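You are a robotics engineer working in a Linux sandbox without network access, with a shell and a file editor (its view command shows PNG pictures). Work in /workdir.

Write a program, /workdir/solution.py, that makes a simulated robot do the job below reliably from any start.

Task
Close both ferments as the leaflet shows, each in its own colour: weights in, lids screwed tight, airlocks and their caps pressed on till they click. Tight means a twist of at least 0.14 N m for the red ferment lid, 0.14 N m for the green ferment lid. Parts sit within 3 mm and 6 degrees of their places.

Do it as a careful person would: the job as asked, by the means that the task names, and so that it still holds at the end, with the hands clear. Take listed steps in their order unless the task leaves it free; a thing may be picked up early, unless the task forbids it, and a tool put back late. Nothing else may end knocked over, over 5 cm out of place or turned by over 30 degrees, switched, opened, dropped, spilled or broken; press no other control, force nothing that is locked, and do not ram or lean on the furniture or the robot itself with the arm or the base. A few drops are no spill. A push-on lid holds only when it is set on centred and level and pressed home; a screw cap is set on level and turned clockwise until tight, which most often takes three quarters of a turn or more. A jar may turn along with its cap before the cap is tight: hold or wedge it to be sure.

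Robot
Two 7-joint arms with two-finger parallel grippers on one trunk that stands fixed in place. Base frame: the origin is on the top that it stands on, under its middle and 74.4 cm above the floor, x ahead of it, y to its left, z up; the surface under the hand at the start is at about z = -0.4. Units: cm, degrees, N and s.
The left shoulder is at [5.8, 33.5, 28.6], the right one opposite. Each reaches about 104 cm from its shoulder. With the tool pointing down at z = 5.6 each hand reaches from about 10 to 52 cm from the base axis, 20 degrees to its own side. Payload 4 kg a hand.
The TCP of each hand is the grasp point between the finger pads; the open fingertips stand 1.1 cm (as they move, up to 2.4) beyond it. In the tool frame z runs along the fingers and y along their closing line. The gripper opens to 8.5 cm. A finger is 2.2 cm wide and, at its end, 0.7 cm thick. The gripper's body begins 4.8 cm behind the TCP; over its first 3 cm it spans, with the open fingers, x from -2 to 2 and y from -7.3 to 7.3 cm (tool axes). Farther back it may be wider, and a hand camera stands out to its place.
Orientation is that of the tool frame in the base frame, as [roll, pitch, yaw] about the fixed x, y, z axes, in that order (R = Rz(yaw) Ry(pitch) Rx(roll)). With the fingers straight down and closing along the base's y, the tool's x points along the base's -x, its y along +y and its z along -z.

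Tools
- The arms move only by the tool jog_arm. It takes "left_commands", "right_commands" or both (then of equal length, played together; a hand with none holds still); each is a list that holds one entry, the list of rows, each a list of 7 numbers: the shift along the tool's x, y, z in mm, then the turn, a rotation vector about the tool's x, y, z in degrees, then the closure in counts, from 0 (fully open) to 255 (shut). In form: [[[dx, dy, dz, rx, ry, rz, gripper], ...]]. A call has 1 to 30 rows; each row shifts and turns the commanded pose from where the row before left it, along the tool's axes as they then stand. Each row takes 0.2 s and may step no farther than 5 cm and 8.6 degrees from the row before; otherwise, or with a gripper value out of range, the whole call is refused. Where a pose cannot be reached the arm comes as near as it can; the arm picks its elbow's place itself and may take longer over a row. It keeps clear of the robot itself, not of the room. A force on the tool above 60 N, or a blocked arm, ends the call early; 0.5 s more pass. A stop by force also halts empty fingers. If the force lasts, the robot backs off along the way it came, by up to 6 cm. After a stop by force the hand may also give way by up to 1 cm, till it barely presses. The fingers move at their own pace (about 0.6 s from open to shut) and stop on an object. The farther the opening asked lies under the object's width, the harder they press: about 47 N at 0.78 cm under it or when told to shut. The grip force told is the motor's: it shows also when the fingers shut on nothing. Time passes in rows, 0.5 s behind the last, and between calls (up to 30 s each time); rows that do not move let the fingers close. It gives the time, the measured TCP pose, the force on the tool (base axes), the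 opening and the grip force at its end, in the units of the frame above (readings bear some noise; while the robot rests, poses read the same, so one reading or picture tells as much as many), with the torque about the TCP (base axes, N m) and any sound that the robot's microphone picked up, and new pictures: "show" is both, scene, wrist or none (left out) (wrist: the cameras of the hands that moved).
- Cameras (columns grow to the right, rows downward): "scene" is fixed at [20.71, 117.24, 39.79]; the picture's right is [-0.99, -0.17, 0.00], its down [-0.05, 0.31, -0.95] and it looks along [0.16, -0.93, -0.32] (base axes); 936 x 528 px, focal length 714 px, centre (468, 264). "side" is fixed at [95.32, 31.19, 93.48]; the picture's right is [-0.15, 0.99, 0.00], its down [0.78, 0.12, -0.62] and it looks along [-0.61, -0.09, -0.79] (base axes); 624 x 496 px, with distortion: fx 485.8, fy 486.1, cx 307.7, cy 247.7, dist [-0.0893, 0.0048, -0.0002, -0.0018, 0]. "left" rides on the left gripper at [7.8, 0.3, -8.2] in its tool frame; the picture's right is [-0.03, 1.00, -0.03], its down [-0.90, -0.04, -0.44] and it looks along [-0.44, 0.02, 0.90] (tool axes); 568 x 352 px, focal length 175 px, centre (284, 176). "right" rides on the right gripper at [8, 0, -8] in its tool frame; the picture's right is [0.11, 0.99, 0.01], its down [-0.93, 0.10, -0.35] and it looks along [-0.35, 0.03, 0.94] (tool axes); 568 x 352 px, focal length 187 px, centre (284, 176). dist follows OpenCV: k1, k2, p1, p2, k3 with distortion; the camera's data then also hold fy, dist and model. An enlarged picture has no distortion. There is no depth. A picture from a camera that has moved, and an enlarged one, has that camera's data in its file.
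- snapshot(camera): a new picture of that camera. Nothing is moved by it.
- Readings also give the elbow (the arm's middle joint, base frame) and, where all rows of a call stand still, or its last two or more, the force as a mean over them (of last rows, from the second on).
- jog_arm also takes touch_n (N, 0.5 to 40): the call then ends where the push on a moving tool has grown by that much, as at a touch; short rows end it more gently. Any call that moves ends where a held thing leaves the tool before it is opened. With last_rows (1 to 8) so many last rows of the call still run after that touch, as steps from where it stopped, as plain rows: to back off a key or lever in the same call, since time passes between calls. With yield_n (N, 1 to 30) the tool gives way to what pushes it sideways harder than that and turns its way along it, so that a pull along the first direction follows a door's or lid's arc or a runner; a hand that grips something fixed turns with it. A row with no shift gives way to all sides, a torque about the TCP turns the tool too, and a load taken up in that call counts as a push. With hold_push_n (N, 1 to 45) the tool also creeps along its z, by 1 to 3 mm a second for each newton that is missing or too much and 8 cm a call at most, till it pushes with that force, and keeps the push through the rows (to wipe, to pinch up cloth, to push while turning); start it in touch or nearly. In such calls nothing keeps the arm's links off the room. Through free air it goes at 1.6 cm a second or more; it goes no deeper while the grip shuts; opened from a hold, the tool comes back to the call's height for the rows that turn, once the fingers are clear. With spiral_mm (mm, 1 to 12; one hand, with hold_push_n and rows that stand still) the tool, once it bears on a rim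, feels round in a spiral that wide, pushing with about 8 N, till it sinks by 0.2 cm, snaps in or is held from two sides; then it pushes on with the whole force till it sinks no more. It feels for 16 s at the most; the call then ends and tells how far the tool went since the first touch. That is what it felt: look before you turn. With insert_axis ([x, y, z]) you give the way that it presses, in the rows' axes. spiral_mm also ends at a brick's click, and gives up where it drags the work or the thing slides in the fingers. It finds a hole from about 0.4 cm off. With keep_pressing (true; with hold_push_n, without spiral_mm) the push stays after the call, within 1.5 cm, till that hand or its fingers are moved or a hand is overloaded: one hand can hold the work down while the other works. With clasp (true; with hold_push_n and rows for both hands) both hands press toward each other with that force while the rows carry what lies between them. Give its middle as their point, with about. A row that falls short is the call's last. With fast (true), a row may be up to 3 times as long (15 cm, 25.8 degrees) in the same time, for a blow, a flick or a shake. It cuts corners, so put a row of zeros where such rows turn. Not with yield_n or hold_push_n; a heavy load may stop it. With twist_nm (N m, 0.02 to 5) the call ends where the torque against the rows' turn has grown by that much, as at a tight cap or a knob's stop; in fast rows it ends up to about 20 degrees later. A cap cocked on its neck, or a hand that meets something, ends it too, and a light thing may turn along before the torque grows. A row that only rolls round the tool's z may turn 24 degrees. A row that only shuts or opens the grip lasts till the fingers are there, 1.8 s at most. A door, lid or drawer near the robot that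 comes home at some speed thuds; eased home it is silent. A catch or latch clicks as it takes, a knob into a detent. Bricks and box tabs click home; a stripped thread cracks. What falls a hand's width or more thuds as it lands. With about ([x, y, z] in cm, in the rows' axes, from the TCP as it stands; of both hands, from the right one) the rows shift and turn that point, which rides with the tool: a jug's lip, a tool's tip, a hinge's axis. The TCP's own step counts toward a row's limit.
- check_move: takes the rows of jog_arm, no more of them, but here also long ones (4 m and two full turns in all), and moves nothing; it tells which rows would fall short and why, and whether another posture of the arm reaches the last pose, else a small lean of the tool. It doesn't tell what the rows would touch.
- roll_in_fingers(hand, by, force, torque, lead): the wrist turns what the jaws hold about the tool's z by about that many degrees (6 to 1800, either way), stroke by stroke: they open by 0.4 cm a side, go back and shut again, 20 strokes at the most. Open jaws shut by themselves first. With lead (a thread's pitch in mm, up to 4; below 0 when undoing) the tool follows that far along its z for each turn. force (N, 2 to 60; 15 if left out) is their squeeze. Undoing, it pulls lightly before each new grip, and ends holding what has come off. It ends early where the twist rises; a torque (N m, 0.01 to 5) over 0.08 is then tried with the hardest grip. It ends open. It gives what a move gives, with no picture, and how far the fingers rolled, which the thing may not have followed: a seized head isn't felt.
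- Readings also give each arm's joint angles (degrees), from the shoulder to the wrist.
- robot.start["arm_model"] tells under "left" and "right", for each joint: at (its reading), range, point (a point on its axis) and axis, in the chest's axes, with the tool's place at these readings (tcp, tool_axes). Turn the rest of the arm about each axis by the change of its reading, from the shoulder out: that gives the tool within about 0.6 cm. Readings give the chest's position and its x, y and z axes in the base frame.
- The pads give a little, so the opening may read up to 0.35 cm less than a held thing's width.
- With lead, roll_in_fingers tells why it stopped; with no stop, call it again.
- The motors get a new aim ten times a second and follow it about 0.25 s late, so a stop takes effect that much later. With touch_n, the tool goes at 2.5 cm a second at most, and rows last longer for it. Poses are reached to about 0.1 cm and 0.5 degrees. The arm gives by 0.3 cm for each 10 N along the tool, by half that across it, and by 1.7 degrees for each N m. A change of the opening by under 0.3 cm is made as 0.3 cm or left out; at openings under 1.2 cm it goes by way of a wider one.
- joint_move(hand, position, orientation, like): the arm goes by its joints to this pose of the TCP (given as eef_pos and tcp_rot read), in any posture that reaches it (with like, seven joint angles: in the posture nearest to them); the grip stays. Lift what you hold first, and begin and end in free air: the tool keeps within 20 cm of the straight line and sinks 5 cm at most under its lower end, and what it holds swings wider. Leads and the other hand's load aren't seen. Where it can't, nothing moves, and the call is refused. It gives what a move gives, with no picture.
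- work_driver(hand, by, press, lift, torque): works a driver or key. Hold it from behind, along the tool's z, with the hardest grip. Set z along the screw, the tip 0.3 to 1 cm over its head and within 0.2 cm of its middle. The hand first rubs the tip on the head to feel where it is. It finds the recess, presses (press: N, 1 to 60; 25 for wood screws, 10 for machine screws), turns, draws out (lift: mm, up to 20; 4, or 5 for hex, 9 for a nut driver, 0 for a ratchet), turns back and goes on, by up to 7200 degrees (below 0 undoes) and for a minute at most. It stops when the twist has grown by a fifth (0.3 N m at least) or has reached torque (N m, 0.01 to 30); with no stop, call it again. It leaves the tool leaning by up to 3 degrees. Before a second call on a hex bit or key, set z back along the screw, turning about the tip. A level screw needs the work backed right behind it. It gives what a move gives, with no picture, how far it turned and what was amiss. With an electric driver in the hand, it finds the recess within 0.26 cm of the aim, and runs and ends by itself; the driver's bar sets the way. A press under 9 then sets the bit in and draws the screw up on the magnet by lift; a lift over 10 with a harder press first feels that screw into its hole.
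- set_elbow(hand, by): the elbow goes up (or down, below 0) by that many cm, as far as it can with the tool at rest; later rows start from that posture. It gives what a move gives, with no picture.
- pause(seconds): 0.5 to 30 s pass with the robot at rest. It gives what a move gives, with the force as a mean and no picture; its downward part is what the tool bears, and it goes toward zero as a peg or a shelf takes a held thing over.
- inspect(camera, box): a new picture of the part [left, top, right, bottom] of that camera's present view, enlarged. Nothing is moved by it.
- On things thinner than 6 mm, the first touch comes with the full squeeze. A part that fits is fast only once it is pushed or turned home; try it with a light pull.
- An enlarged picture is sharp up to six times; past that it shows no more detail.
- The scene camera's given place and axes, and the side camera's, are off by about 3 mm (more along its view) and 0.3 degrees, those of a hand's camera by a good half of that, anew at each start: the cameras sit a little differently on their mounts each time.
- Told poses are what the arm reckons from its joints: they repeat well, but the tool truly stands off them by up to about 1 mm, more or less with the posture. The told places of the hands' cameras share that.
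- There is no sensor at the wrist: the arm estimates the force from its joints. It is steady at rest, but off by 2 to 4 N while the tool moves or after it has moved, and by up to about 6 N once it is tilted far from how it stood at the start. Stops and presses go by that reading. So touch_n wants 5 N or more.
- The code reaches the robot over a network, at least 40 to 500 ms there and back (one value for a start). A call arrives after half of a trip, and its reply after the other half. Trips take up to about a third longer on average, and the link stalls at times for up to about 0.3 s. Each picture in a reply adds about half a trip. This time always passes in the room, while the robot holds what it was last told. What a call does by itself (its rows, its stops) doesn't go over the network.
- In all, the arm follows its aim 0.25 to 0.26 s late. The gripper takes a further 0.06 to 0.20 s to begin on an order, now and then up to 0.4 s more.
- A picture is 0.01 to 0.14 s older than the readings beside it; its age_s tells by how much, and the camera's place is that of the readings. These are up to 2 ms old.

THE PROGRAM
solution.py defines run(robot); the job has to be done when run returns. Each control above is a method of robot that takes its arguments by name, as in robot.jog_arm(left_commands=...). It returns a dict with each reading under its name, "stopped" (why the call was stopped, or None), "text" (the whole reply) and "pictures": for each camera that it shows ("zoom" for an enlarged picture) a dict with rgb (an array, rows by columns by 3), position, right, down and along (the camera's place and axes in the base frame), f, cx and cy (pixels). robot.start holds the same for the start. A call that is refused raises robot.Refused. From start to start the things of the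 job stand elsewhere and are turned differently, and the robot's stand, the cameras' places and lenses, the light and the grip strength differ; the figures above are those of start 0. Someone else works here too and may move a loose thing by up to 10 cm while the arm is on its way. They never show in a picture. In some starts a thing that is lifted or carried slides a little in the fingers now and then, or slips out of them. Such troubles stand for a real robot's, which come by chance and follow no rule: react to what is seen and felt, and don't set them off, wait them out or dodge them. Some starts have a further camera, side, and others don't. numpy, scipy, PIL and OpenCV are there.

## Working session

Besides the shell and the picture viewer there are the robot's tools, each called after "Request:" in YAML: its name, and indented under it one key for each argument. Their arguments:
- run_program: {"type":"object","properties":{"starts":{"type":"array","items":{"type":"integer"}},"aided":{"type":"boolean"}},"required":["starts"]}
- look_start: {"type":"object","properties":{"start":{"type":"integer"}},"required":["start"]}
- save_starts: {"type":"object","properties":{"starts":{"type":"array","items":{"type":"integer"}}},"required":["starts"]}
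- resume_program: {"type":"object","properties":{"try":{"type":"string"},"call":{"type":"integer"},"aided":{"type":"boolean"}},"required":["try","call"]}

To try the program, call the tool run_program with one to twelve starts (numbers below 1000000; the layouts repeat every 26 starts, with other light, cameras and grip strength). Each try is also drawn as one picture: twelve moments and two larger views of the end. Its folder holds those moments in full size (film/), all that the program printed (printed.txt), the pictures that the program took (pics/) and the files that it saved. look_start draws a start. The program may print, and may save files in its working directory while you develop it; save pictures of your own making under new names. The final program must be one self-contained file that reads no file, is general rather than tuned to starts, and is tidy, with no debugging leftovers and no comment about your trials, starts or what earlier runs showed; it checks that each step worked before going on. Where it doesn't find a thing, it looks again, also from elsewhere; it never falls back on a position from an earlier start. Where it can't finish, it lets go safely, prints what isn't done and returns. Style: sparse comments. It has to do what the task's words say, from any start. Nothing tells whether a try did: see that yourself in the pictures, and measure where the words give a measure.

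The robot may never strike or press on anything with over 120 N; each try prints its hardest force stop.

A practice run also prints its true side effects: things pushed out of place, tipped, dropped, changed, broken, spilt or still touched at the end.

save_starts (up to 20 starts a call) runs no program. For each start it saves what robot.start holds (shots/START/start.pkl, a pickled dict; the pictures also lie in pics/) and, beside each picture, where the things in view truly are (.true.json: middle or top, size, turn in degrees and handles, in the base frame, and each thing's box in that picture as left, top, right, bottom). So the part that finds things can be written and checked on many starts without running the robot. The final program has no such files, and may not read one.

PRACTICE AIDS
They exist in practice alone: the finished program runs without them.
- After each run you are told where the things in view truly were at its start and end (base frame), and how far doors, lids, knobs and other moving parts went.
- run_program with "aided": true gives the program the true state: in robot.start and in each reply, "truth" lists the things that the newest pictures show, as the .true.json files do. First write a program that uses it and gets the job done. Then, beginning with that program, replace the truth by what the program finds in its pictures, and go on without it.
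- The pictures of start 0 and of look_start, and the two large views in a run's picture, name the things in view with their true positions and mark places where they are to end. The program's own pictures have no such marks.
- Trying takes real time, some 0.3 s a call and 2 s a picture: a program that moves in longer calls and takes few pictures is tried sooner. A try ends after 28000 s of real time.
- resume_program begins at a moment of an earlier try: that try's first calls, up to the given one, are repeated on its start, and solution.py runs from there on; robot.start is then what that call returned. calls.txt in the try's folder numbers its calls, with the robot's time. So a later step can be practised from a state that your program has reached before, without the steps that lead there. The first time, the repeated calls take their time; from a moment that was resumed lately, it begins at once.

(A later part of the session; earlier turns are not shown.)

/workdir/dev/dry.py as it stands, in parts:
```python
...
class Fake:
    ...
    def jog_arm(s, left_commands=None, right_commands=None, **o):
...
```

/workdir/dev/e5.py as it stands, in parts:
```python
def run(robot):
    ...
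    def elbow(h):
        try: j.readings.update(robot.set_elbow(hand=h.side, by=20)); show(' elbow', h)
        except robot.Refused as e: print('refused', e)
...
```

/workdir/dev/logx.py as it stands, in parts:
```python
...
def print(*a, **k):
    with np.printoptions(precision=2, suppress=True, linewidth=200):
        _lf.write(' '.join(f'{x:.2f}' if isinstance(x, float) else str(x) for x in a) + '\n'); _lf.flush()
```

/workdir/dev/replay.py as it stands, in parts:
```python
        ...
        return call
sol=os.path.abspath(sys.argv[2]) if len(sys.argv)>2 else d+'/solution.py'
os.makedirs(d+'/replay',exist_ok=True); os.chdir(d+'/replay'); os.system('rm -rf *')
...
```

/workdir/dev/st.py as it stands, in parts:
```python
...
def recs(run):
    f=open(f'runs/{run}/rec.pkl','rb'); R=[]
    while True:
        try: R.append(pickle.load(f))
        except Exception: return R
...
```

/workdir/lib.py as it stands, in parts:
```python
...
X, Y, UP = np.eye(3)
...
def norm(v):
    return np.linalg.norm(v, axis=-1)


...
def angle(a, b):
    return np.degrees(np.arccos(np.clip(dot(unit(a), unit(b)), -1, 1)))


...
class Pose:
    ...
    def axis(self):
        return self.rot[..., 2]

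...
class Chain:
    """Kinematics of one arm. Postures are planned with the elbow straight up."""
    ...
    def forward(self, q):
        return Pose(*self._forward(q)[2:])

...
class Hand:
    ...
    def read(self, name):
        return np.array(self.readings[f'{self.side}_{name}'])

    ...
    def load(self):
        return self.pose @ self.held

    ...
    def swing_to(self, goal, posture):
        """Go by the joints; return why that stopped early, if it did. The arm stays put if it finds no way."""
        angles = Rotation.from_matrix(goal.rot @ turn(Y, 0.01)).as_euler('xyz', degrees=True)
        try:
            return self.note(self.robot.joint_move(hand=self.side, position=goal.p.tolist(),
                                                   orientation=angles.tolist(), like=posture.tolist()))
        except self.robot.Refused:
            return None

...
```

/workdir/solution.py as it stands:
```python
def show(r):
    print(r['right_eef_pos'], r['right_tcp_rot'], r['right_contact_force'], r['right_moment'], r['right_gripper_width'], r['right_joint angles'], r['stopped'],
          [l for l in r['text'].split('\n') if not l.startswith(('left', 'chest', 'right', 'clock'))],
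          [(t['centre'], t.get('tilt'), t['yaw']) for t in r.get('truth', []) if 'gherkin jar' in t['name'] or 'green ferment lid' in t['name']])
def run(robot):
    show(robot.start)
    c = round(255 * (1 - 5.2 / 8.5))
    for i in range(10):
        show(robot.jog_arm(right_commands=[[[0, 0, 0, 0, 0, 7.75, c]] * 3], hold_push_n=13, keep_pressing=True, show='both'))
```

Request:
resume_program:
  try: "049_start303"
  call: 408
  aided: true

```text
start 303: the program ran to its end; ended at 642 s after 10 calls; force stops 0; side effects: fj lid green is still touched; picture: runs/054_start303/film.png
truly, at the start (base frame, cm): ferment stand middle [21.6, 1.8, 1.5], turned -63.0 degrees; chilli jar middle [43.1, 20.7, 2.8], turned 83.0 degrees; pickle weight middle [25.7, 23.9, 2.5], turned -115.0 degrees; airlock bell middle [27.4, 41.7, 3.0], turned 63.0 degrees; gherkin jar middle [24.6, -46.0, 6.8], turned -104.0 degrees; pickle weight middle [15.4, -45.1, 2.5], turned -98.0 degrees; airlock bell middle [29.1, -22.5, 0.9], turned 174.0 degrees; red ferment lid middle [27.3, 47.1, 1.8], turned -154.0 degrees; red airlock middle [20.9, 32.1, 2.7], turned -97.0 degrees; red airlock cap middle [39.9, 40.3, 1.4], turned 70.0 degrees; green ferment lid middle [16.6, -36.2, 2.1], turned -98.0 degrees; green airlock middle [24.2, -27.4, 2.7], turned -111.0 degrees; green airlock cap middle [16.6, -26.3, 1.7], turned -126.0 degrees; butter muslin middle [55.3, -1.4, 3.0], its own corners [[42.6, 2.4, 3.7], [50.3, -8.6, 0.3], [55.1, -13.0, 1.8], [55.2, -0.8, 6.4]], 28% lying open; enamel tray middle [53.0, -4.5, 1.1], turned -96.0 degrees; blue t-shirt middle [53.4, -36.3, 3.1], its own corners (two of the hem, then the upper outer ends) [[55.9, -35.2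, 0.0], [54.8, -38.9, 1.2], [51.1, -29.0, 0.0], [55.9, -43.9, 0.0]], the middle of its top edge [48.8, -35.2, 0.0], 20% lying open
truly, at the end (base frame, cm): ferment stand middle [21.6, 1.8, 1.5], turned -63.0 degrees; chilli jar middle [19.4, 7.0, 7.1], turned -120.0 degrees; pickle weight middle [19.4, 7.0, 10.6], turned -111.0 degrees; airlock bell middle [27.4, 41.7, 3.0], turned 63.0 degrees; gherkin jar middle [24.4, -2.9, 7.1], turned -86.0 degrees; airlock bell middle [29.1, -22.5, 0.9], turned 174.0 degrees; red ferment lid middle [19.4, 7.0, 12.6], turned -27.0 degrees; red airlock middle [20.9, 31.8, 2.7], turned -96.0 degrees; red airlock cap middle [39.9, 40.3, 1.4], turned 70.0 degrees; green ferment lid middle [24.4, -2.9, 12.6], turned 172.0 degrees; green airlock middle [24.1, -27.6, 2.7], turned -121.0 degrees; green airlock cap middle [16.6, -26.3, 1.7], turned -126.0 degrees; enamel tray middle [53.0, -4.5, 1.1], turned -96.0 degrees; butter muslin middle [55.3, -1.4, 3.0], its own corners [[42.6, 2.4, 3.7], [50.3, -8.6, 0.3], [55.1, -13.0, 1.8], [55.2, -0.8, 6.4]], 28% lying open; gherkin board middle [21.0, -37.3, 1.1], turned -98.0 degrees; chilli board middle [28.4, 33.0, 1.1], turned -102.0 degrees
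[24.36, -2.9, 13.82] [179.9, -0.2, -147.0] [0.0, -1.4, -0.7] [0.13, -0.06, 0.1] 6.08 [54.9, 20.0, -4.3, 118.1, 1.9, 42.1, 152.7] None [] [([24.3, -3.0, 7.1], 0, -75.0), ([24.3, -2.9, 12.8], 0, 44.0)]
[24.4, -2.91, 13.78] [179.9, -0.1, -169.9] [-1.5, -5.1, 16.1] [0.0, -0.12, 0.05] 6.08 [58.6, 19.9, 0.5, 118.3, -0.5, 41.8, 132.3] None [] [([24.3, -2.9, 7.1], 0, -75.0), ([24.3, -2.9, 12.8], 0, 21.0)]
[24.4, -2.92, 13.77] [179.9, 0.1, 166.7] [-1.4, -5.8, 13.2] [0.02, -0.12, 0.14] 6.08 [62.7, 19.7, 5.6, 118.6, -2.8, 41.7, 111.3] None [] [([24.3, -2.9, 7.1], 0, -75.0), ([24.3, -2.9, 12.8], 0, -2.0)]
[24.4, -2.96, 13.74] [179.9, -0.1, 143.5] [-1.2, -6.4, 12.7] [0.03, -0.26, 0.1] 6.08 [66.5, 19.8, 10.5, 118.8, -5.4, 41.8, 91.0] None [] [([24.3, -2.9, 7.1], 0, -75.0), ([24.3, -2.9, 12.7], 0, -25.0)]
[24.4, -2.91, 13.72] [-179.9, 0.2, 120.4] [-1.7, -5.9, 11.0] [0.16, -0.28, 0.11] 6.08 [70.7, 20.1, 15.6, 118.6, -7.7, 42.3, 70.2] None [] [([24.3, -2.9, 7.1], 1, -74.0), ([24.4, -2.8, 12.7], 1, -48.0)]
[24.4, -2.91, 13.69] [179.9, 0.2, 97.2] [-2.3, -5.8, 15.2] [-0.05, -0.19, 0.15] 6.08 [74.7, 20.4, 20.7, 118.8, -10.3, 42.5, 49.6] None [] [([24.4, -2.9, 7.1], 1, -74.0), ([24.4, -2.8, 12.7], 1, -72.0)]
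[24.43, -2.9, 13.67] [179.9, -0.1, 73.8] [-0.6, -5.4, 13.5] [-0.02, -0.22, 0.04] 6.08 [78.5, 20.8, 25.9, 119.1, -13.1, 42.7, 29.5] None [] [([24.4, -2.9, 7.1], 1, -74.0), ([24.5, -2.8, 12.7], 1, -95.0)]
[24.37, -2.91, 13.65] [179.7, -0.3, 50.7] [-2.1, -7.0, 14.7] [0.02, -0.44, 0.08] 6.08 [82.8, 21.4, 31.3, 119.5, -15.8, 42.8, 9.1] None [] [([24.4, -2.9, 7.1], 1, -74.0), ([24.4, -2.8, 12.7], 1, -118.0)]
[24.33, -2.93, 13.61] [179.8, -0.2, 27.3] [-1.9, -6.0, 13.2] [-0.1, -0.28, 0.08] 6.08 [86.9, 22.3, 36.8, 119.6, -18.8, 43.7, -11.1] None [] [([24.4, -2.9, 7.1], 0, -75.0), ([24.4, -2.9, 12.6], 0, -142.0)]
[24.33, -2.93, 13.57] [179.9, -0.1, 4.6] [-2.1, -3.6, 10.9] [-0.01, -0.09, 0.21] 6.08 [90.5, 23.5, 42.2, 119.6, -22.1, 44.8, -30.0] None [] [([24.4, -2.9, 7.1], 0, -75.0), ([24.4, -2.9, 12.6], 0, -164.0)]
[24.32, -2.85, 13.55] [179.8, 0.2, -18.8] [-4.6, -3.5, 13.0] [0.13, -0.22, 0.31] 6.08 [94.1, 25.1, 47.8, 119.5, -25.8, 46.4, -49.4] None [] [([24.4, -2.9, 7.1], 0, -86.0), ([24.4, -2.9, 12.6], 0, 172.0)]
```

```bash
cd /workdir && python3 - <<'EOF'
s=open('solution.py').read()
s=s[:s.index('    for i in range(10)')]+"    show(robot.jog_arm(right_commands=[[[0, 0, 0, 0, 0, 7.82, c]] * 30], hold_push_n=13, show='both'))\n"
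open('solution.py','w').write(s)
EOF
grep -h "stroke\|'hold_push_n': 13" runs/048*/log.txt | head -8 | cut -c1-250
```

```text
       [277 459s] l 30 {'hold_push_n': 13} [19.83 -5.99 13.4 ] F [ 1.8  5.2 13.6] Mz 0.10 w 6.08 36.90 j7 103  short 0.26
       [292 482s] l 30 {'hold_push_n': 13} [19.8  -5.97 13.2 ] F [ 0.9  3.9 10.8] Mz 0.24 w 6.08 37.40 j7 95  short 0.06
       [383 644s] l 30 {'hold_push_n': 13} [ 16.4  -16.71  13.3 ] F [-1.5  5.8 12.5] Mz 0.10 w 6.08 36.90 j7 107  short 0.24
       [398 667s] l 30 {'hold_push_n': 13} [ 16.58 -16.68  13.08] F [ 3.2  6.4 13.9] Mz 0.28 w 6.08 37.90 j7 97  short 0.02
       [318 626s] r 20 {'hold_push_n': 13} [17.32 23.08 13.23] F [-1.9 -2.  12.6] Mz 0.19 w 5.95 46.30 j7 -138  short 0.31
       [332 646s] r 19 {'hold_push_n': 13} [17.28 23.13 13.08] F [-2.2  0.4 10.1] Mz 0.15 w 5.95 45.50 j7 -141  short 0.16
       [346 666s] r 20 {'hold_push_n': 13} [17.23 23.17 12.99] F [-3.4  0.2 11.8] Mz 0.35 w 6.01 45.50 j7 -142  short 0.07
       [360 681s] r 2 {'hold_push_n': 13} [17.31 23.09 12.97] F [-0.8 -0.6 12.6] Mz 0.18 w 6.08 46.50 j7 -141  short 0.05
```

Request:
resume_program:
  try: "049_start303"
  call: 408
  aided: true

```text
start 303: the program ran to its end; ended at 635 s after 1 calls; force stops 0; side effects: fj lid green is still touched; picture: runs/055_start303/film.png
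truly, at the start (base frame, cm): ferment stand middle [21.6, 1.8, 1.5], turned -63.0 degrees; chilli jar middle [43.1, 20.7, 2.8], turned 83.0 degrees; pickle weight middle [25.7, 23.9, 2.5], turned -115.0 degrees; airlock bell middle [27.4, 41.7, 3.0], turned 63.0 degrees; gherkin jar middle [24.6, -46.0, 6.8], turned -104.0 degrees; pickle weight middle [15.4, -45.1, 2.5], turned -98.0 degrees; airlock bell middle [29.1, -22.5, 0.9], turned 174.0 degrees; red ferment lid middle [27.3, 47.1, 1.8], turned -154.0 degrees; red airlock middle [20.9, 32.1, 2.7], turned -97.0 degrees; red airlock cap middle [39.9, 40.3, 1.4], turned 70.0 degrees; green ferment lid middle [16.6, -36.2, 2.1], turned -98.0 degrees; green airlock middle [24.2, -27.4, 2.7], turned -111.0 degrees; green airlock cap middle [16.6, -26.3, 1.7], turned -126.0 degrees; butter muslin middle [55.3, -1.4, 3.0], its own corners [[42.6, 2.4, 3.7], [50.3, -8.6, 0.3], [55.1, -13.0, 1.8], [55.2, -0.8, 6.4]], 28% lying open; enamel tray middle [53.0, -4.5, 1.1], turned -96.0 degrees; blue t-shirt middle [53.4, -36.3, 3.1], its own corners (two of the hem, then the upper outer ends) [[55.9, -35.2, 0.0], [54.8, -38.9, 1.2], [51.1, -29.0, 0.0], [55.9, -43.9, 0.0]], the middle of its top edge [48.8, -35.2, 0.0], 20% lying open
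truly, at the end (base frame, cm): ferment stand middle [21.6, 1.8, 1.5], turned -63.0 degrees; chilli jar middle [19.4, 7.0, 7.1], turned -120.0 degrees; pickle weight middle [19.4, 7.0, 10.6], turned -111.0 degrees; airlock bell middle [27.4, 41.7, 3.0], turned 63.0 degrees; gherkin jar middle [24.4, -2.9, 7.1], turned -91.0 degrees; airlock bell middle [29.1, -22.5, 0.9], turned 174.0 degrees; red ferment lid middle [19.4, 7.0, 12.6], turned -27.0 degrees; red airlock middle [20.9, 31.8, 2.7], turned -96.0 degrees; red airlock cap middle [39.9, 40.3, 1.4], turned 70.0 degrees; green ferment lid middle [24.4, -2.9, 12.6], turned 170.0 degrees; green airlock middle [24.1, -27.6, 2.7], turned -121.0 degrees; green airlock cap middle [16.6, -26.3, 1.7], turned -126.0 degrees; enamel tray middle [53.0, -4.5, 1.1], turned -96.0 degrees; butter muslin middle [55.3, -1.4, 3.0], its own corners [[42.6, 2.4, 3.7], [50.3, -8.6, 0.3], [55.1, -13.0, 1.8], [55.2, -0.8, 6.4]], 28% lying open; gherkin board middle [21.0, -37.3, 1.1], turned -98.0 degrees; chilli board middle [28.4, 33.0, 1.1], turned -102.0 degrees
[24.36, -2.9, 13.82] [179.9, -0.2, -147.0] [0.0, -1.4, -0.7] [0.13, -0.06, 0.1] 6.08 [54.9, 20.0, -4.3, 118.1, 1.9, 42.1, 152.7] None [] [([24.3, -3.0, 7.1], 0, -75.0), ([24.3, -2.9, 12.8], 0, 44.0)]
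[24.35, -2.86, 13.54] [179.9, 0.1, -20.9] [-3.4, -3.3, 12.4] [-0.03, -0.07, 0.3] 6.08 [94.6, 25.2, 48.4, 119.5, -26.2, 46.4, -51.1] None [] [([24.4, -2.9, 7.1], 0, -91.0), ([24.4, -2.9, 12.6], 0, 170.0)]
```

```bash
cd /workdir && cat py && cat dev/st.py && cat > tmp/t.py <<'EOF'
import pickle, glob
from lib import *
np.set_printoptions(precision=1, suppress=True, linewidth=200)
f = pickle.load(open(sorted(glob.glob('runs/048*/first.pkl'))[0], 'rb'))
c = Chain(f['arm_model']['right'], f['chest position'], f['chest axes'])
a = np.array([9.4, 63.5, -102.5, 113.4, 60.7, 89.9, 87.4]); b = np.array([55.1, 15.9, -3.8, 114.9, 1.2, 49.2, 153.5])
P = c.forward(np.linspace(a, b, 25))
for i in range(25): print(i, P.p[i], round(float(angle(P.axis[i], -UP)),1))
EOF
./py tmp/t.py
```

```text
#!/bin/bash
cd /workdir; rm -f tmp/a.png; python3 -c "
import glob
open('lib.py','w').write('\n\n\n'.join(open(f).read().strip('\n') for f in sorted(glob.glob('src/*.py')))+'\n')"
PYTHONPATH=$PYTHONPATH:/workdir exec python3 "$@"
import sys,pickle,gzip,lib
from lib import *
np.set_printoptions(precision=2,suppress=True,linewidth=200)
def _rich(o):
    if isinstance(o, (list, tuple)): return type(o)(map(_rich, o))
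    if isinstance(o, np.ndarray) and o.dtype == np.float16: return np.float32(o)
    if isinstance(o, dict):
        d = {k: _rich(v) for k, v in o.items()}
        if '__cls' not in d: return d
        r = object.__new__(vars(lib)[d.pop('__cls')]); vars(r).update(d); return r
    return o
def recs(run):
    f=open(f'runs/{run}/rec.pkl','rb'); R=[]
    while True:
        try: R.append(pickle.load(f))
        except Exception: return R
def state(run,n):
    d=_rich(pickle.load(gzip.open(f'runs/{run}/state_{n}.pkl')))
    class R: start=pickle.load(open(f'runs/{run}/first.pkl','rb'))
    j=Job(R); j.readings.update(d['readings']); j.world=d['world']
    for h,g in zip(j.hands,d['hands']): vars(h).update(vars(g))
    return j
0 [24.3 -2.9 17.5] 0.2
1 [23.2 -3.6 16.6] 3.4
2 [22.3 -4.4 15.8] 6.6
3 [21.5 -5.1 15. ] 9.5
4 [20.7 -5.9 14.4] 12.3
5 [20.1 -6.6 13.9] 14.8
6 [19.6 -7.3 13.5] 17.0
7 [19.2 -7.9 13.1] 18.9
8 [18.8 -8.4 12.9] 20.5
9 [18.5 -8.9 12.7] 21.8
10 [18.3 -9.2 12.5] 22.8
11 [18.2 -9.4 12.4] 23.3
12 [18.2 -9.5 12.4] 23.6
13 [18.2 -9.5 12.4] 23.4
14 [18.3 -9.4 12.4] 22.9
15 [18.5 -9.1 12.5] 22.0
16 [18.8 -8.7 12.7] 20.8
17 [19.1 -8.3 12.9] 19.2
18 [19.6 -7.7 13.3] 17.3
19 [20.2 -7.  13.7] 15.1
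20 [20.8 -6.3 14.2] 12.5
21 [21.6 -5.5 14.9] 9.7
22 [22.4 -4.7 15.6] 6.7
23 [23.4 -3.8 16.5] 3.4
24 [24.4 -2.9 17.6] 0.1
```

```bash
cd /workdir && python3 - <<'EOF'
s=open('solution.py').read()
s=s[:s.index('    c = round')]
open('solution.py','w').write(s)
EOF
for r in 049 050 051 052 053; do echo $r $(sed -n 396,411p runs/${r}_start303/calls.txt | awk '{printf "%s:%s ", $1,$2}'); done
```

```text
049 396:611.9 397:612.0 398:612.2 399:615.7 400:615.8 401:616.0 402:617.4 403:622.6 404:622.8 405:624.2 406:625.1 407:625.9 408:627.2 409:633.8 410:635.1 411:635.2
050 396:611.9 397:612.0 398:612.2 399:615.7 400:615.8 401:616.0 402:617.4 403:622.6 404:622.8 405:624.2 406:625.1 407:625.9 408:627.2 409:633.8 410:634.0 411:634.2
051 396:611.9 397:612.0 398:612.2 399:615.7 400:615.8 401:616.0 402:617.4 403:617.5 404:617.8 405:618.0
052 396:611.9 397:612.0 398:612.2 399:615.7 400:615.8 401:616.0 402:617.4 403:622.7 404:622.8 405:623.1 406:623.3
053 396:611.9 397:612.0 398:612.2 399:615.7 400:615.8 401:616.0 402:617.4 403:622.7 404:622.8 405:624.3 406:625.1 407:626.0 408:627.7
```

Request:
resume_program:
  try: "050_start303"
  call: 404
  aided: true

```text
start 303: the program ran to its end; ended at 623 s after 0 calls; force stops 0; side effects: none; picture: runs/056_start303/film.png
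truly, at the start (base frame, cm): ferment stand middle [21.6, 1.8, 1.5], turned -63.0 degrees; chilli jar middle [43.1, 20.7, 2.8], turned 83.0 degrees; pickle weight middle [25.7, 23.9, 2.5], turned -115.0 degrees; airlock bell middle [27.4, 41.7, 3.0], turned 63.0 degrees; gherkin jar middle [24.6, -46.0, 6.8], turned -104.0 degrees; pickle weight middle [15.4, -45.1, 2.5], turned -98.0 degrees; airlock bell middle [29.1, -22.5, 0.9], turned 174.0 degrees; red ferment lid middle [27.3, 47.1, 1.8], turned -154.0 degrees; red airlock middle [20.9, 32.1, 2.7], turned -97.0 degrees; red airlock cap middle [39.9, 40.3, 1.4], turned 70.0 degrees; green ferment lid middle [16.6, -36.2, 2.1], turned -98.0 degrees; green airlock middle [24.2, -27.4, 2.7], turned -111.0 degrees; green airlock cap middle [16.6, -26.3, 1.7], turned -126.0 degrees; butter muslin middle [55.3, -1.4, 3.0], its own corners [[42.6, 2.4, 3.7], [50.3, -8.6, 0.3], [55.1, -13.0, 1.8], [55.2, -0.8, 6.4]], 28% lying open; enamel tray middle [53.0, -4.5, 1.1], turned -96.0 degrees; blue t-shirt middle [53.4, -36.3, 3.1], its own corners (two of the hem, then the upper outer ends) [[55.9, -35.2, 0.0], [54.8, -38.9, 1.2], [51.1, -29.0, 0.0], [55.9, -43.9, 0.0]], the middle of its top edge [48.8, -35.2, 0.0], 20% lying open
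truly, at the end (base frame, cm): ferment stand middle [21.6, 1.8, 1.5], turned -63.0 degrees; chilli jar middle [19.4, 7.0, 7.1], turned -120.0 degrees; pickle weight middle [19.4, 7.0, 10.6], turned -111.0 degrees; airlock bell middle [27.4, 41.7, 3.0], turned 63.0 degrees; gherkin jar middle [24.3, -3.0, 7.1], turned -75.0 degrees; pickle weight middle [24.3, -3.0, 10.6], turned -7.0 degrees; airlock bell middle [29.1, -22.5, 0.9], turned 174.0 degrees; red ferment lid middle [19.4, 7.0, 12.6], turned -27.0 degrees; red airlock middle [20.9, 31.8, 2.7], turned -96.0 degrees; red airlock cap middle [39.9, 40.3, 1.4], turned 70.0 degrees; green ferment lid middle [24.3, -3.0, 12.8], turned 44.0 degrees; green airlock middle [24.1, -27.6, 2.7], turned -121.0 degrees; green airlock cap middle [16.6, -26.3, 1.7], turned -126.0 degrees; enamel tray middle [53.0, -4.5, 1.1], turned -96.0 degrees; butter muslin middle [55.3, -1.4, 3.0], its own corners [[42.6, 2.4, 3.7], [50.3, -8.6, 0.3], [55.1, -13.0, 1.8], [55.2, -0.8, 6.4]], 28% lying open; gherkin board middle [21.0, -37.3, 1.1], turned -98.0 degrees
[24.36, -2.95, 17.56] [179.9, -0.1, -146.9] [-2.0, -0.8, -1.7] [0.12, -0.32, 0.03] 7.49 [55.1, 15.9, -3.8, 114.9, 1.2, 49.2, 153.5] None ['every row is in reach'] [([24.3, -3.0, 7.1], 0, -75.0), ([24.3, -3.0, 12.8], 0, 44.0)]
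```

```bash
cd /workdir && cat >> solution.py <<'EOF'
    for i in range(3):
        r = robot.set_elbow(hand='right', by=30); show(r); print(r['clock'], r['right_elbow'])
EOF
cat > tmp/t.py <<'EOF'
import pickle, glob, collections
from dev.st import *
for run in sorted(glob.glob('runs/*/rec.pkl'))[-30:]:
    run = run.split('/')[1]; R = recs(run); last = {}; out = []
    for name, kw, r in R:
        if name == 'joint_move' and last and 'refused' not in r:
            h = kw['hand']
            if norm(np.subtract(last[h + '_eef_pos'], kw['position'])) < .2: out.append(int(last[h + '_joint angles'][2]))
        if name == 'set_elbow': out.append('E')
        last.update(r)
    print(run, len(R), out)
EOF
./py tmp/t.py
```

```text
022_start9 666 [-52, 25, -30, 54, -37, -26, 43, -39, 55, -25, -25, 42, 26, -54, -108, -39, -64, -47, -49, 26, -25, -26, 41, -27, 31, -31, 34, 27, -44, -47, 62]
023_start0 644 [30, 30, -32, 38, -49, 51, -42, 49, -30, -27, 42, -30, 30, -29, 43, -40, 81, 50, 101, -25, 50, -25, 25, -38, 27, -29, -26, 49]
023_start10 570 [28, 30, 26, 32, -44, 39, -38, 51, -34, 56, -25, 39, -35, 68, 71, -37, 35, -32, 29, -27, 47]
023_start11 586 [32, 29, -29, 40, -38, 34, -32, -31, 25, -32, 60, 103, -36, -26, 51, -31, 31]
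023_start18 695 [-50, 26, 28, -40, 46, -26, -31, 45, 49, -41, -29, 65, -26, -26, -86, -79, -30, -38, 41, -26, 44, -36, 32, -27, -33, 35, -28, 58]
023_start19 658 [-31, 25, -27, 58, -26, -32, 51, -26, -32, 25, 40, -47, -30, -43, -87, -25, -97, -46, 57, -47, 51, -33, 25, -27, 33, -25, 43, -27, -26, -25, 61]
023_start3 757 [-72, 30, 28, -39, 54, -43, -34, 28, 38, -29, 29, -35, -25, 31, 26, -25, 30, -38, 73, 28, -26, 29, -30, 52, -35, 42, 32, -30, -26, 74, -36, 61, -30, -30, -26, 30]
023_start53 620 [-45, 33, -32, 56, -44, 59, -30, 47, -39, 54, -36, -37, 41, 27, -46, 56, -36, -26, 71, 32, -47, -70, -38, -28, 28, 28, -38, 42, -29, 40, -28, -28, 57, -27, -26, 31, 29, -25, -30, 58]
023_start60 707 [28, 110, -36, 48, -40, 59, -28, 41, -53, 48, -28, -36, 25, 25, -40, 47, -27, 85, -28, 36, 37, -26, -34, 44, -40, 29, 30, -33, -36, -30, 33, 35, -43, 47, -45, 48]
024_start3 186 [42, 32, -26, -37, -34, 43]
026_start22 709 [-35, 53, -37, -25, 50, -39, -29, 36, -36, 32, -28, 27, -33, 41, 28, -25, -60, -26, 58, 35, -26, -25, 51, -25, -37, 38, 26, -44, -29, 37, -29, 45, -27, 49]
026_start23 435 [28, 30, -46, 59, -37, 57, -38, 75, -34, -45, 43, 29, 30, -30, -25, 38, 63, 61]
026_start24 724 [-30, 50, -43, -34, 81, 51, 33, -29, 41, -35, -45, 52, -39, 26, -43, 46, -33, 81, -32, -98, -32, 47, -39, -27, 26, 35, -34, -42, -32, 39, -28, 43]
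029_start23 90 [30]
030_start22 710 [-36, 35, -35, -25, 49, -25, 29, 43, 28, -35, 71, 29, -29, 36, -33, 61, -49, 49, -40, 41, 26, 33, -26, -25, -32, 62, -30, 45, -26, 32]
030_start23 633 [28, 30, -42, 52, -34, 58, -36, 62, -33, -41, 47, 29, -26, 28, -31, -32, 36, 33, -35, 48, -31, -26, 52, -32, -52, -65, 26, -26, -29, 41, -26, -35, 30, 36, -32, 74]
030_start24 656 [-32, 64, -25, -30, 59, -29, -25, 26, 32, -49, 28, -37, 50, -31, 80, 25, -26, -33, 28, -52, -52, 34, -59, 30, -44, -27, 53, -59, -31, 43, -26, 38]
030_start48 667 [26, -28, 44, -40, 46, -25, 25, 44, -35, 38, -35, 74, 28, -34, 42, -27, 61, -48, 50, -39, 41, 25, -25, -34, 25, 61, -37, -27, 32, 27, -29, 72]
030_start49 626 [30, 31, -30, 60, -33, 65, -35, 59, -29, 41, -27, 28, -33, -33, 46, 32, -36, 49, -34, -25, 54, -34, -49, -73, 31, -25, -28, 51, -29, -31, 32, 38, -39, -25, 76]
030_start50 835 [33, -51, -27, 44, -46, 46, -40, 36, -30, -40, 43, -57, -26, -28, -25, 28, -29, 62, -32, 33, -26, 50, 72, 33, -36, 35, -31, -31, 25, -30, -25, 39, -54, -25, 34, -25, -29, 37, 27]
031_start50 101 [-27, 29, -44, 32, 26, -42, 52]
036_start117 57 [26]
037_start117 311 [26, -25, -25]
038_start117 417 [27, -30, 34, -33]
040_start203 660 [94, 25, 25, -40, 49, -37, -28, 32, -31, 47, -38, 35, 27, -38, -48, -31, -52, -27, 30, -25, 44, -25, -25, -27, 34, -26, -26, 48]
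040_start205 496 [32, 30, -39, 46, -33, 52, -36, 60, -28, 42, -26, 27, -34, -31, 46, 32, -27, -28, 58, -25, 53, -32, -88, -82, 45]
044_start205 395 [58, -26, 53, -32, -81, -78, 28, -32, 40, -30, 34, 37, -32, 80]
047_start230 1 []
048_start256 702 [-41, 46, -31, -33, 54, -41, -28, 29, 25, -36, 77, 29, -25, -29, 60, -26, 28, 29, -32, 48, -55, 42, 25, -43, -28, 85, -31, -34, 36, 27, -30, -32, 89]
048_start257 667 [31, 29, -30, -30, 59, -48, 64, -34, 56, -30, 44, -26, 28, -34, -31, 44, 32, -36, 49, -32, -25, 52, -31, -77, -81, 30, -33, -26, 56, -30, 33, 40, -39, -27, 74]
```

Request:
resume_program:
  try: "049_start303"
  call: 402
  aided: true

```text
start 303: the program ran to its end; ended at 623 s after 3 calls; force stops 0; side effects: none; picture: runs/057_start303/film.png
truly, at the start (base frame, cm): ferment stand middle [21.6, 1.8, 1.5], turned -63.0 degrees; chilli jar middle [43.1, 20.7, 2.8], turned 83.0 degrees; pickle weight middle [25.7, 23.9, 2.5], turned -115.0 degrees; airlock bell middle [27.4, 41.7, 3.0], turned 63.0 degrees; gherkin jar middle [24.6, -46.0, 6.8], turned -104.0 degrees; pickle weight middle [15.4, -45.1, 2.5], turned -98.0 degrees; airlock bell middle [29.1, -22.5, 0.9], turned 174.0 degrees; red ferment lid middle [27.3, 47.1, 1.8], turned -154.0 degrees; red airlock middle [20.9, 32.1, 2.7], turned -97.0 degrees; red airlock cap middle [39.9, 40.3, 1.4], turned 70.0 degrees; green ferment lid middle [16.6, -36.2, 2.1], turned -98.0 degrees; green airlock middle [24.2, -27.4, 2.7], turned -111.0 degrees; green airlock cap middle [16.6, -26.3, 1.7], turned -126.0 degrees; butter muslin middle [55.3, -1.4, 3.0], its own corners [[42.6, 2.4, 3.7], [50.3, -8.6, 0.3], [55.1, -13.0, 1.8], [55.2, -0.8, 6.4]], 28% lying open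; enamel tray middle [53.0, -4.5, 1.1], turned -96.0 degrees; blue t-shirt middle [53.4, -36.3, 3.1], its own corners (two of the hem, then the upper outer ends) [[55.9, -35.2, 0.0], [54.8, -38.9, 1.2], [51.1, -29.0, 0.0], [55.9, -43.9, 0.0]], the middle of its top edge [48.8, -35.2, 0.0], 20% lying open
truly, at the end (base frame, cm): ferment stand middle [21.6, 1.8, 1.5], turned -63.0 degrees; chilli jar middle [19.4, 7.0, 7.1], turned -120.0 degrees; pickle weight middle [19.4, 7.0, 10.6], turned -111.0 degrees; airlock bell middle [27.4, 41.7, 3.0], turned 63.0 degrees; gherkin jar middle [24.3, -3.0, 7.1], turned -75.0 degrees; pickle weight middle [24.3, -3.0, 10.6], turned -7.0 degrees; airlock bell middle [29.1, -22.5, 0.9], turned 174.0 degrees; red ferment lid middle [19.4, 7.0, 12.6], turned -27.0 degrees; red airlock middle [20.9, 31.8, 2.7], turned -96.0 degrees; red airlock cap middle [39.9, 40.3, 1.4], turned 70.0 degrees; green ferment lid middle [24.3, -3.0, 12.8], turned 44.0 degrees; green airlock middle [24.1, -27.6, 2.7], turned -121.0 degrees; green airlock cap middle [16.6, -26.3, 1.7], turned -126.0 degrees; enamel tray middle [53.0, -4.5, 1.1], turned -96.0 degrees; butter muslin middle [55.3, -1.4, 3.0], its own corners [[42.6, 2.4, 3.7], [50.3, -8.6, 0.3], [55.1, -13.0, 1.8], [55.2, -0.8, 6.4]], 28% lying open; gherkin board middle [21.0, -37.3, 1.1], turned -98.0 degrees
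[24.31, -2.91, 17.55] [179.9, -0.2, -146.8] [0.0, -2.1, -0.8] [0.36, 0.0, 0.05] 7.49 [9.4, 63.5, -102.5, 113.4, 60.7, 89.9, 87.4] None [] [([24.3, -3.0, 7.1], 0, -75.0), ([24.3, -3.0, 12.8], 0, 44.0)]
[24.33, -2.94, 17.54] [179.9, -0.2, -147.1] [-1.8, -2.1, -0.6] [0.31, -0.25, 0.04] 7.49 [31.4, 19.5, -34.2, 114.1, 13.8, 50.6, 140.1] None [] [([24.3, -3.0, 7.1], 0, -75.0), ([24.3, -3.0, 12.8], 0, 44.0)]
620.7 [18.0, -26.4, 68.4]
[24.32, -2.94, 17.54] [179.9, -0.2, -147.0] [-0.5, -0.5, -0.9] [0.17, -0.1, 0.01] 7.49 [44.4, 17.0, -17.2, 114.5, 6.2, 49.5, 148.0] None [] [([24.3, -3.0, 7.1], 0, -75.0), ([24.3, -3.0, 12.8], 0, 44.0)]
622.2 [15.0, -24.91, 68.88]
[24.33, -2.94, 17.53] [179.9, -0.2, -147.0] [-0.6, -0.5, -1.0] [0.15, -0.11, 0.0] 7.49 [44.3, 17.0, -17.3, 114.5, 6.3, 49.5, 148.0] None [] [([24.3, -3.0, 7.1], 0, -75.0), ([24.3, -3.0, 12.8], 0, 44.0)]
623.1 [15.09, -24.9, 68.91]
```

```bash
cd /workdir && cat runs/049_start308/printed.txt; grep -n "mean(\|median(" src/*.py; cat src/20_view.py
```

```text
numpy/_core/fromnumeric.py:3860: RuntimeWarning: Mean of empty slice.
  return _methods._mean(a, axis=axis, dtype=dtype,
numpy/_core/_methods.py:144: RuntimeWarning: invalid value encountered in divide
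  ret = ret.dtype.type(ret / rcount)
Both ferments are closed.
src/20_view.py:65:        return float(np.median(self.tensor[::4, ::4, 2]))
src/20_view.py:94:                wood = np.median(blue[::4, ::4][hue[::4, ::4] > -0.1])
src/20_view.py:117:            rgb *= (total[both] / weight[both, None]).mean(0) / np.maximum(rgb[both].mean(0), 1)
src/25_fit.py:60:            scale, slide = np.median(view.scale(points)), slice(6 + 2 * i, 8 + 2 * i)
src/25_fit.py:82:        middle = shape.outline(poses[::1 + count // 50], view.eye)[0].mean((0, 1))
src/25_fit.py:187:        feet = spot - np.mean(shape.core[1:]) * axes
src/25_fit.py:199:        shown = sum(view.shows(fit.pose.place(shape.cloud)).mean() for view in near)
src/25_fit.py:207:    return np.concatenate([[0], *values]).mean()
src/25_fit.py:218:        grey = view.rgb.mean(2, np.float32)
src/25_fit.py:222:        darkness.append(np.median(np.log((rim + 10) / (inside + 10))))
src/25_fit.py:224:    return np.mean(darkness) + 3 * (this_way - other_way)
src/30_world.py:86:            hues = [sample(view.hues()[0], view.project(labels)).mean(1) for view in views if view.shows(labels).all()]
src/50_plan.py:69:    return cost.max(-1) + 2 * cost.mean(-1)
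src/50_plan.py:260:    seen = np.mean(hand.would_see(tools, points) & ~world.hides(points, eyes, without), axis=1)
src/50_plan.py:261:    costs = effort(hand, tools) + 0.02 * norm(tools.p - tools.p.mean(0)) + 3 * (1 - seen + ramp(seen, 0.3, 0))
src/60_job.py:390:        idle = np.mean([twist() for _ in range(4)])
src/60_job.py:396:            if len(torques) > 4 and np.mean(torques[-3:]) > 1.8 * TIGHT:
src/60_job.py:399:        return np.mean(torques[-3:]), height
# ---------------------------------------------------------------- pictures

def blur(image, sigma):
    return cv2.GaussianBlur(np.asarray(image, np.float32), (0, 0), sigma)


def sample(image, pixels):
    """Interpolate the image at (column, row) pairs; zero outside it."""
    flat = np.asarray(pixels, np.float32).reshape(-1, 2)
    rows = np.zeros((len(flat) // 1024 + 1, 1024, 2), np.float32)
    rows.reshape(-1, 2)[:len(flat)] = flat
    values = cv2.remap(image, rows, None, cv2.INTER_LINEAR)
    return values.reshape(-1, *image.shape[2:])[:len(flat)].reshape(pixels.shape[:-1] + image.shape[2:])


def camera_of(picture):
    axes = np.transpose([picture['right'], picture['down'], picture['along']])
    return Pose(np.array(picture['position']), Rotation.from_matrix(axes).as_matrix())


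class View:
    """A picture with its camera."""

    def __init__(self, picture, correction=ORIGIN):
        self.rgb = np.asarray(picture['rgb'])
        self.camera = camera_of(picture) @ correction
        self.eye, self.axes = self.camera.p, self.camera.rot.T
        self.f = picture['f']
        self.centre = np.array([picture['cx'], picture['cy']]) - 0.5
        self.clear = np.pad(np.ones(np.array(self.rgb.shape[:2]) - 6, np.uint8), 3)
        self._tints = {}

    def project(self, points):
        local = (points - self.eye) @ self.axes.T
        return self.f * local[..., :2] / np.maximum(local[..., 2:], 0.5) + self.centre

    def scale(self, point):
        """Pixels to the cm at that point."""
        return self.f / np.maximum((point - self.eye) @ self.axes[2], 0.5)

    def shows(self, points):
        return sample(self.clear, self.project(points)) > 0

    def hide(self, cloud):
        hull = cv2.convexHull(self.project(cloud).astype(np.int32))
        cv2.fillConvexPoly(self.clear, hull, 0)
        cv2.polylines(self.clear, [hull], True, 0, int(4 + self.f / 60))

    def trace(self, shape, pose):
        """The shape's outline: its points, their pixels, normals and visible lengths in cm."""
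        points, steps, facing = shape.outline(pose, self.eye)
        pixels = self.project(points)
        along = (self.project(points + 0.01 * steps) - pixels) * 100
        return points, pixels, unit(along[..., ::-1] * [1, -1]), facing * norm(along) / self.scale(points)

    def tensor(self):
        smooth = blur(self.rgb, 0.8)
        gx, gy = (cv2.Sobel(smooth, -1, i, 1 - i, scale=1 / 8) for i in (1, 0))
        xx, yy = dot(gx, gx), dot(gy, gy)
        return np.dstack([xx - yy, 2 * dot(gx, gy), xx + yy])

    def grain(self):
        return float(np.median(self.tensor[::4, ::4, 2]))

    def edges(self, pixels, spread):
        """At these pixels, the edge direction as (cos, sin) of the doubled angle, fading where there is no edge,
        and the mask."""
        spread, flat, size = max(spread, 0.7), pixels.reshape(-1, 2), self.clear.shape[::-1]
        low = np.clip([axis.min() - 3 * spread for axis in flat.T], 0, np.subtract(size, 2)).astype(np.int16)
        high = np.clip([axis.max() + 3 * spread for axis in flat.T], low + 2, size).astype(np.int16)
        window = np.s_[low[1]:high[1], low[0]:high[0]]
        tensor = blur(self.tensor[window], spread)
        tensor /= tensor[..., 2:] + 2 * self.grain + 8 / spread
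        tensor[..., 2] = 1
        return sample(tensor * self.clear[window][..., None], pixels - low)

    def hues(self):
        """For each pixel, how much redder than wood it is, and how blue."""
        r, g, b = cv2.split(np.log(blur(self.rgb, 1.5) + 10))
        blue = b - (r + g) / 2
        return r - g + 0.35 * blue - 0.05, blue

    def tint(self, colour):
        """How much each pixel looks red, green or pale."""
        if colour not in self._tints:
            hue, blue = self.hues()
            if colour == 'red':
                likeness = ramp(hue, 0.1, 0.35)
            elif colour == 'green':
                likeness = ramp(-hue, 0.17, 0.35) * ramp(-blue, 0, 0.12)
            else:
                wood = np.median(blue[::4, ::4][hue[::4, ::4] > -0.1])
                # Pale parts let some of what lies under them shine through.
                blue += 0.25 * (blue - cv2.blur(blue, [int(10 * self.f / max(self.eye[2], 10))] * 2))
                likeness = ramp(blue, min(wood + 0.03, -0.2), -0.05) * ramp(np.abs(hue + 0.1), 0.3, 0.2)
            self._tints[colour] = np.float32(likeness)
        return self._tints[colour]


def stitch(tiles):
    """Join overlapping enlargements of one view, evening out their exposure."""
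    centres = np.array([[tile['cx'], tile['cy']] for tile in tiles])
    centre = centres.max(0)
    rows, columns = tiles[0]['rgb'].shape[:2]
    size = tuple((np.ptp(centres, axis=0) + [columns, rows]).astype(int))
    feather = np.float32(np.outer(np.bartlett(rows) + 1e-3, np.bartlett(columns) + 1e-3))
    total, weight = np.zeros((*size[::-1], 3), np.float32), np.zeros(size[::-1], np.float32)
    for tile, shift in zip(tiles, centre - centres):
        move = np.c_[np.eye(2), shift]
        rgb = cv2.warpAffine(np.float32(tile['rgb']), move, size, flags=cv2.INTER_CUBIC,
                             borderMode=cv2.BORDER_REPLICATE)
        share = cv2.warpAffine(feather, move, size)
        both = (share > 0) & (weight > 0)
        if both.any():
            rgb *= (total[both] / weight[both, None]).mean(0) / np.maximum(rgb[both].mean(0), 1)
        total += rgb * share[..., None]
        weight += share
    rgb = np.maximum(total, 0) / np.maximum(weight, 1e-9)[..., None]
    return dict(tiles[-1], rgb=np.float16(rgb), cx=centre[0], cy=centre[1])
```

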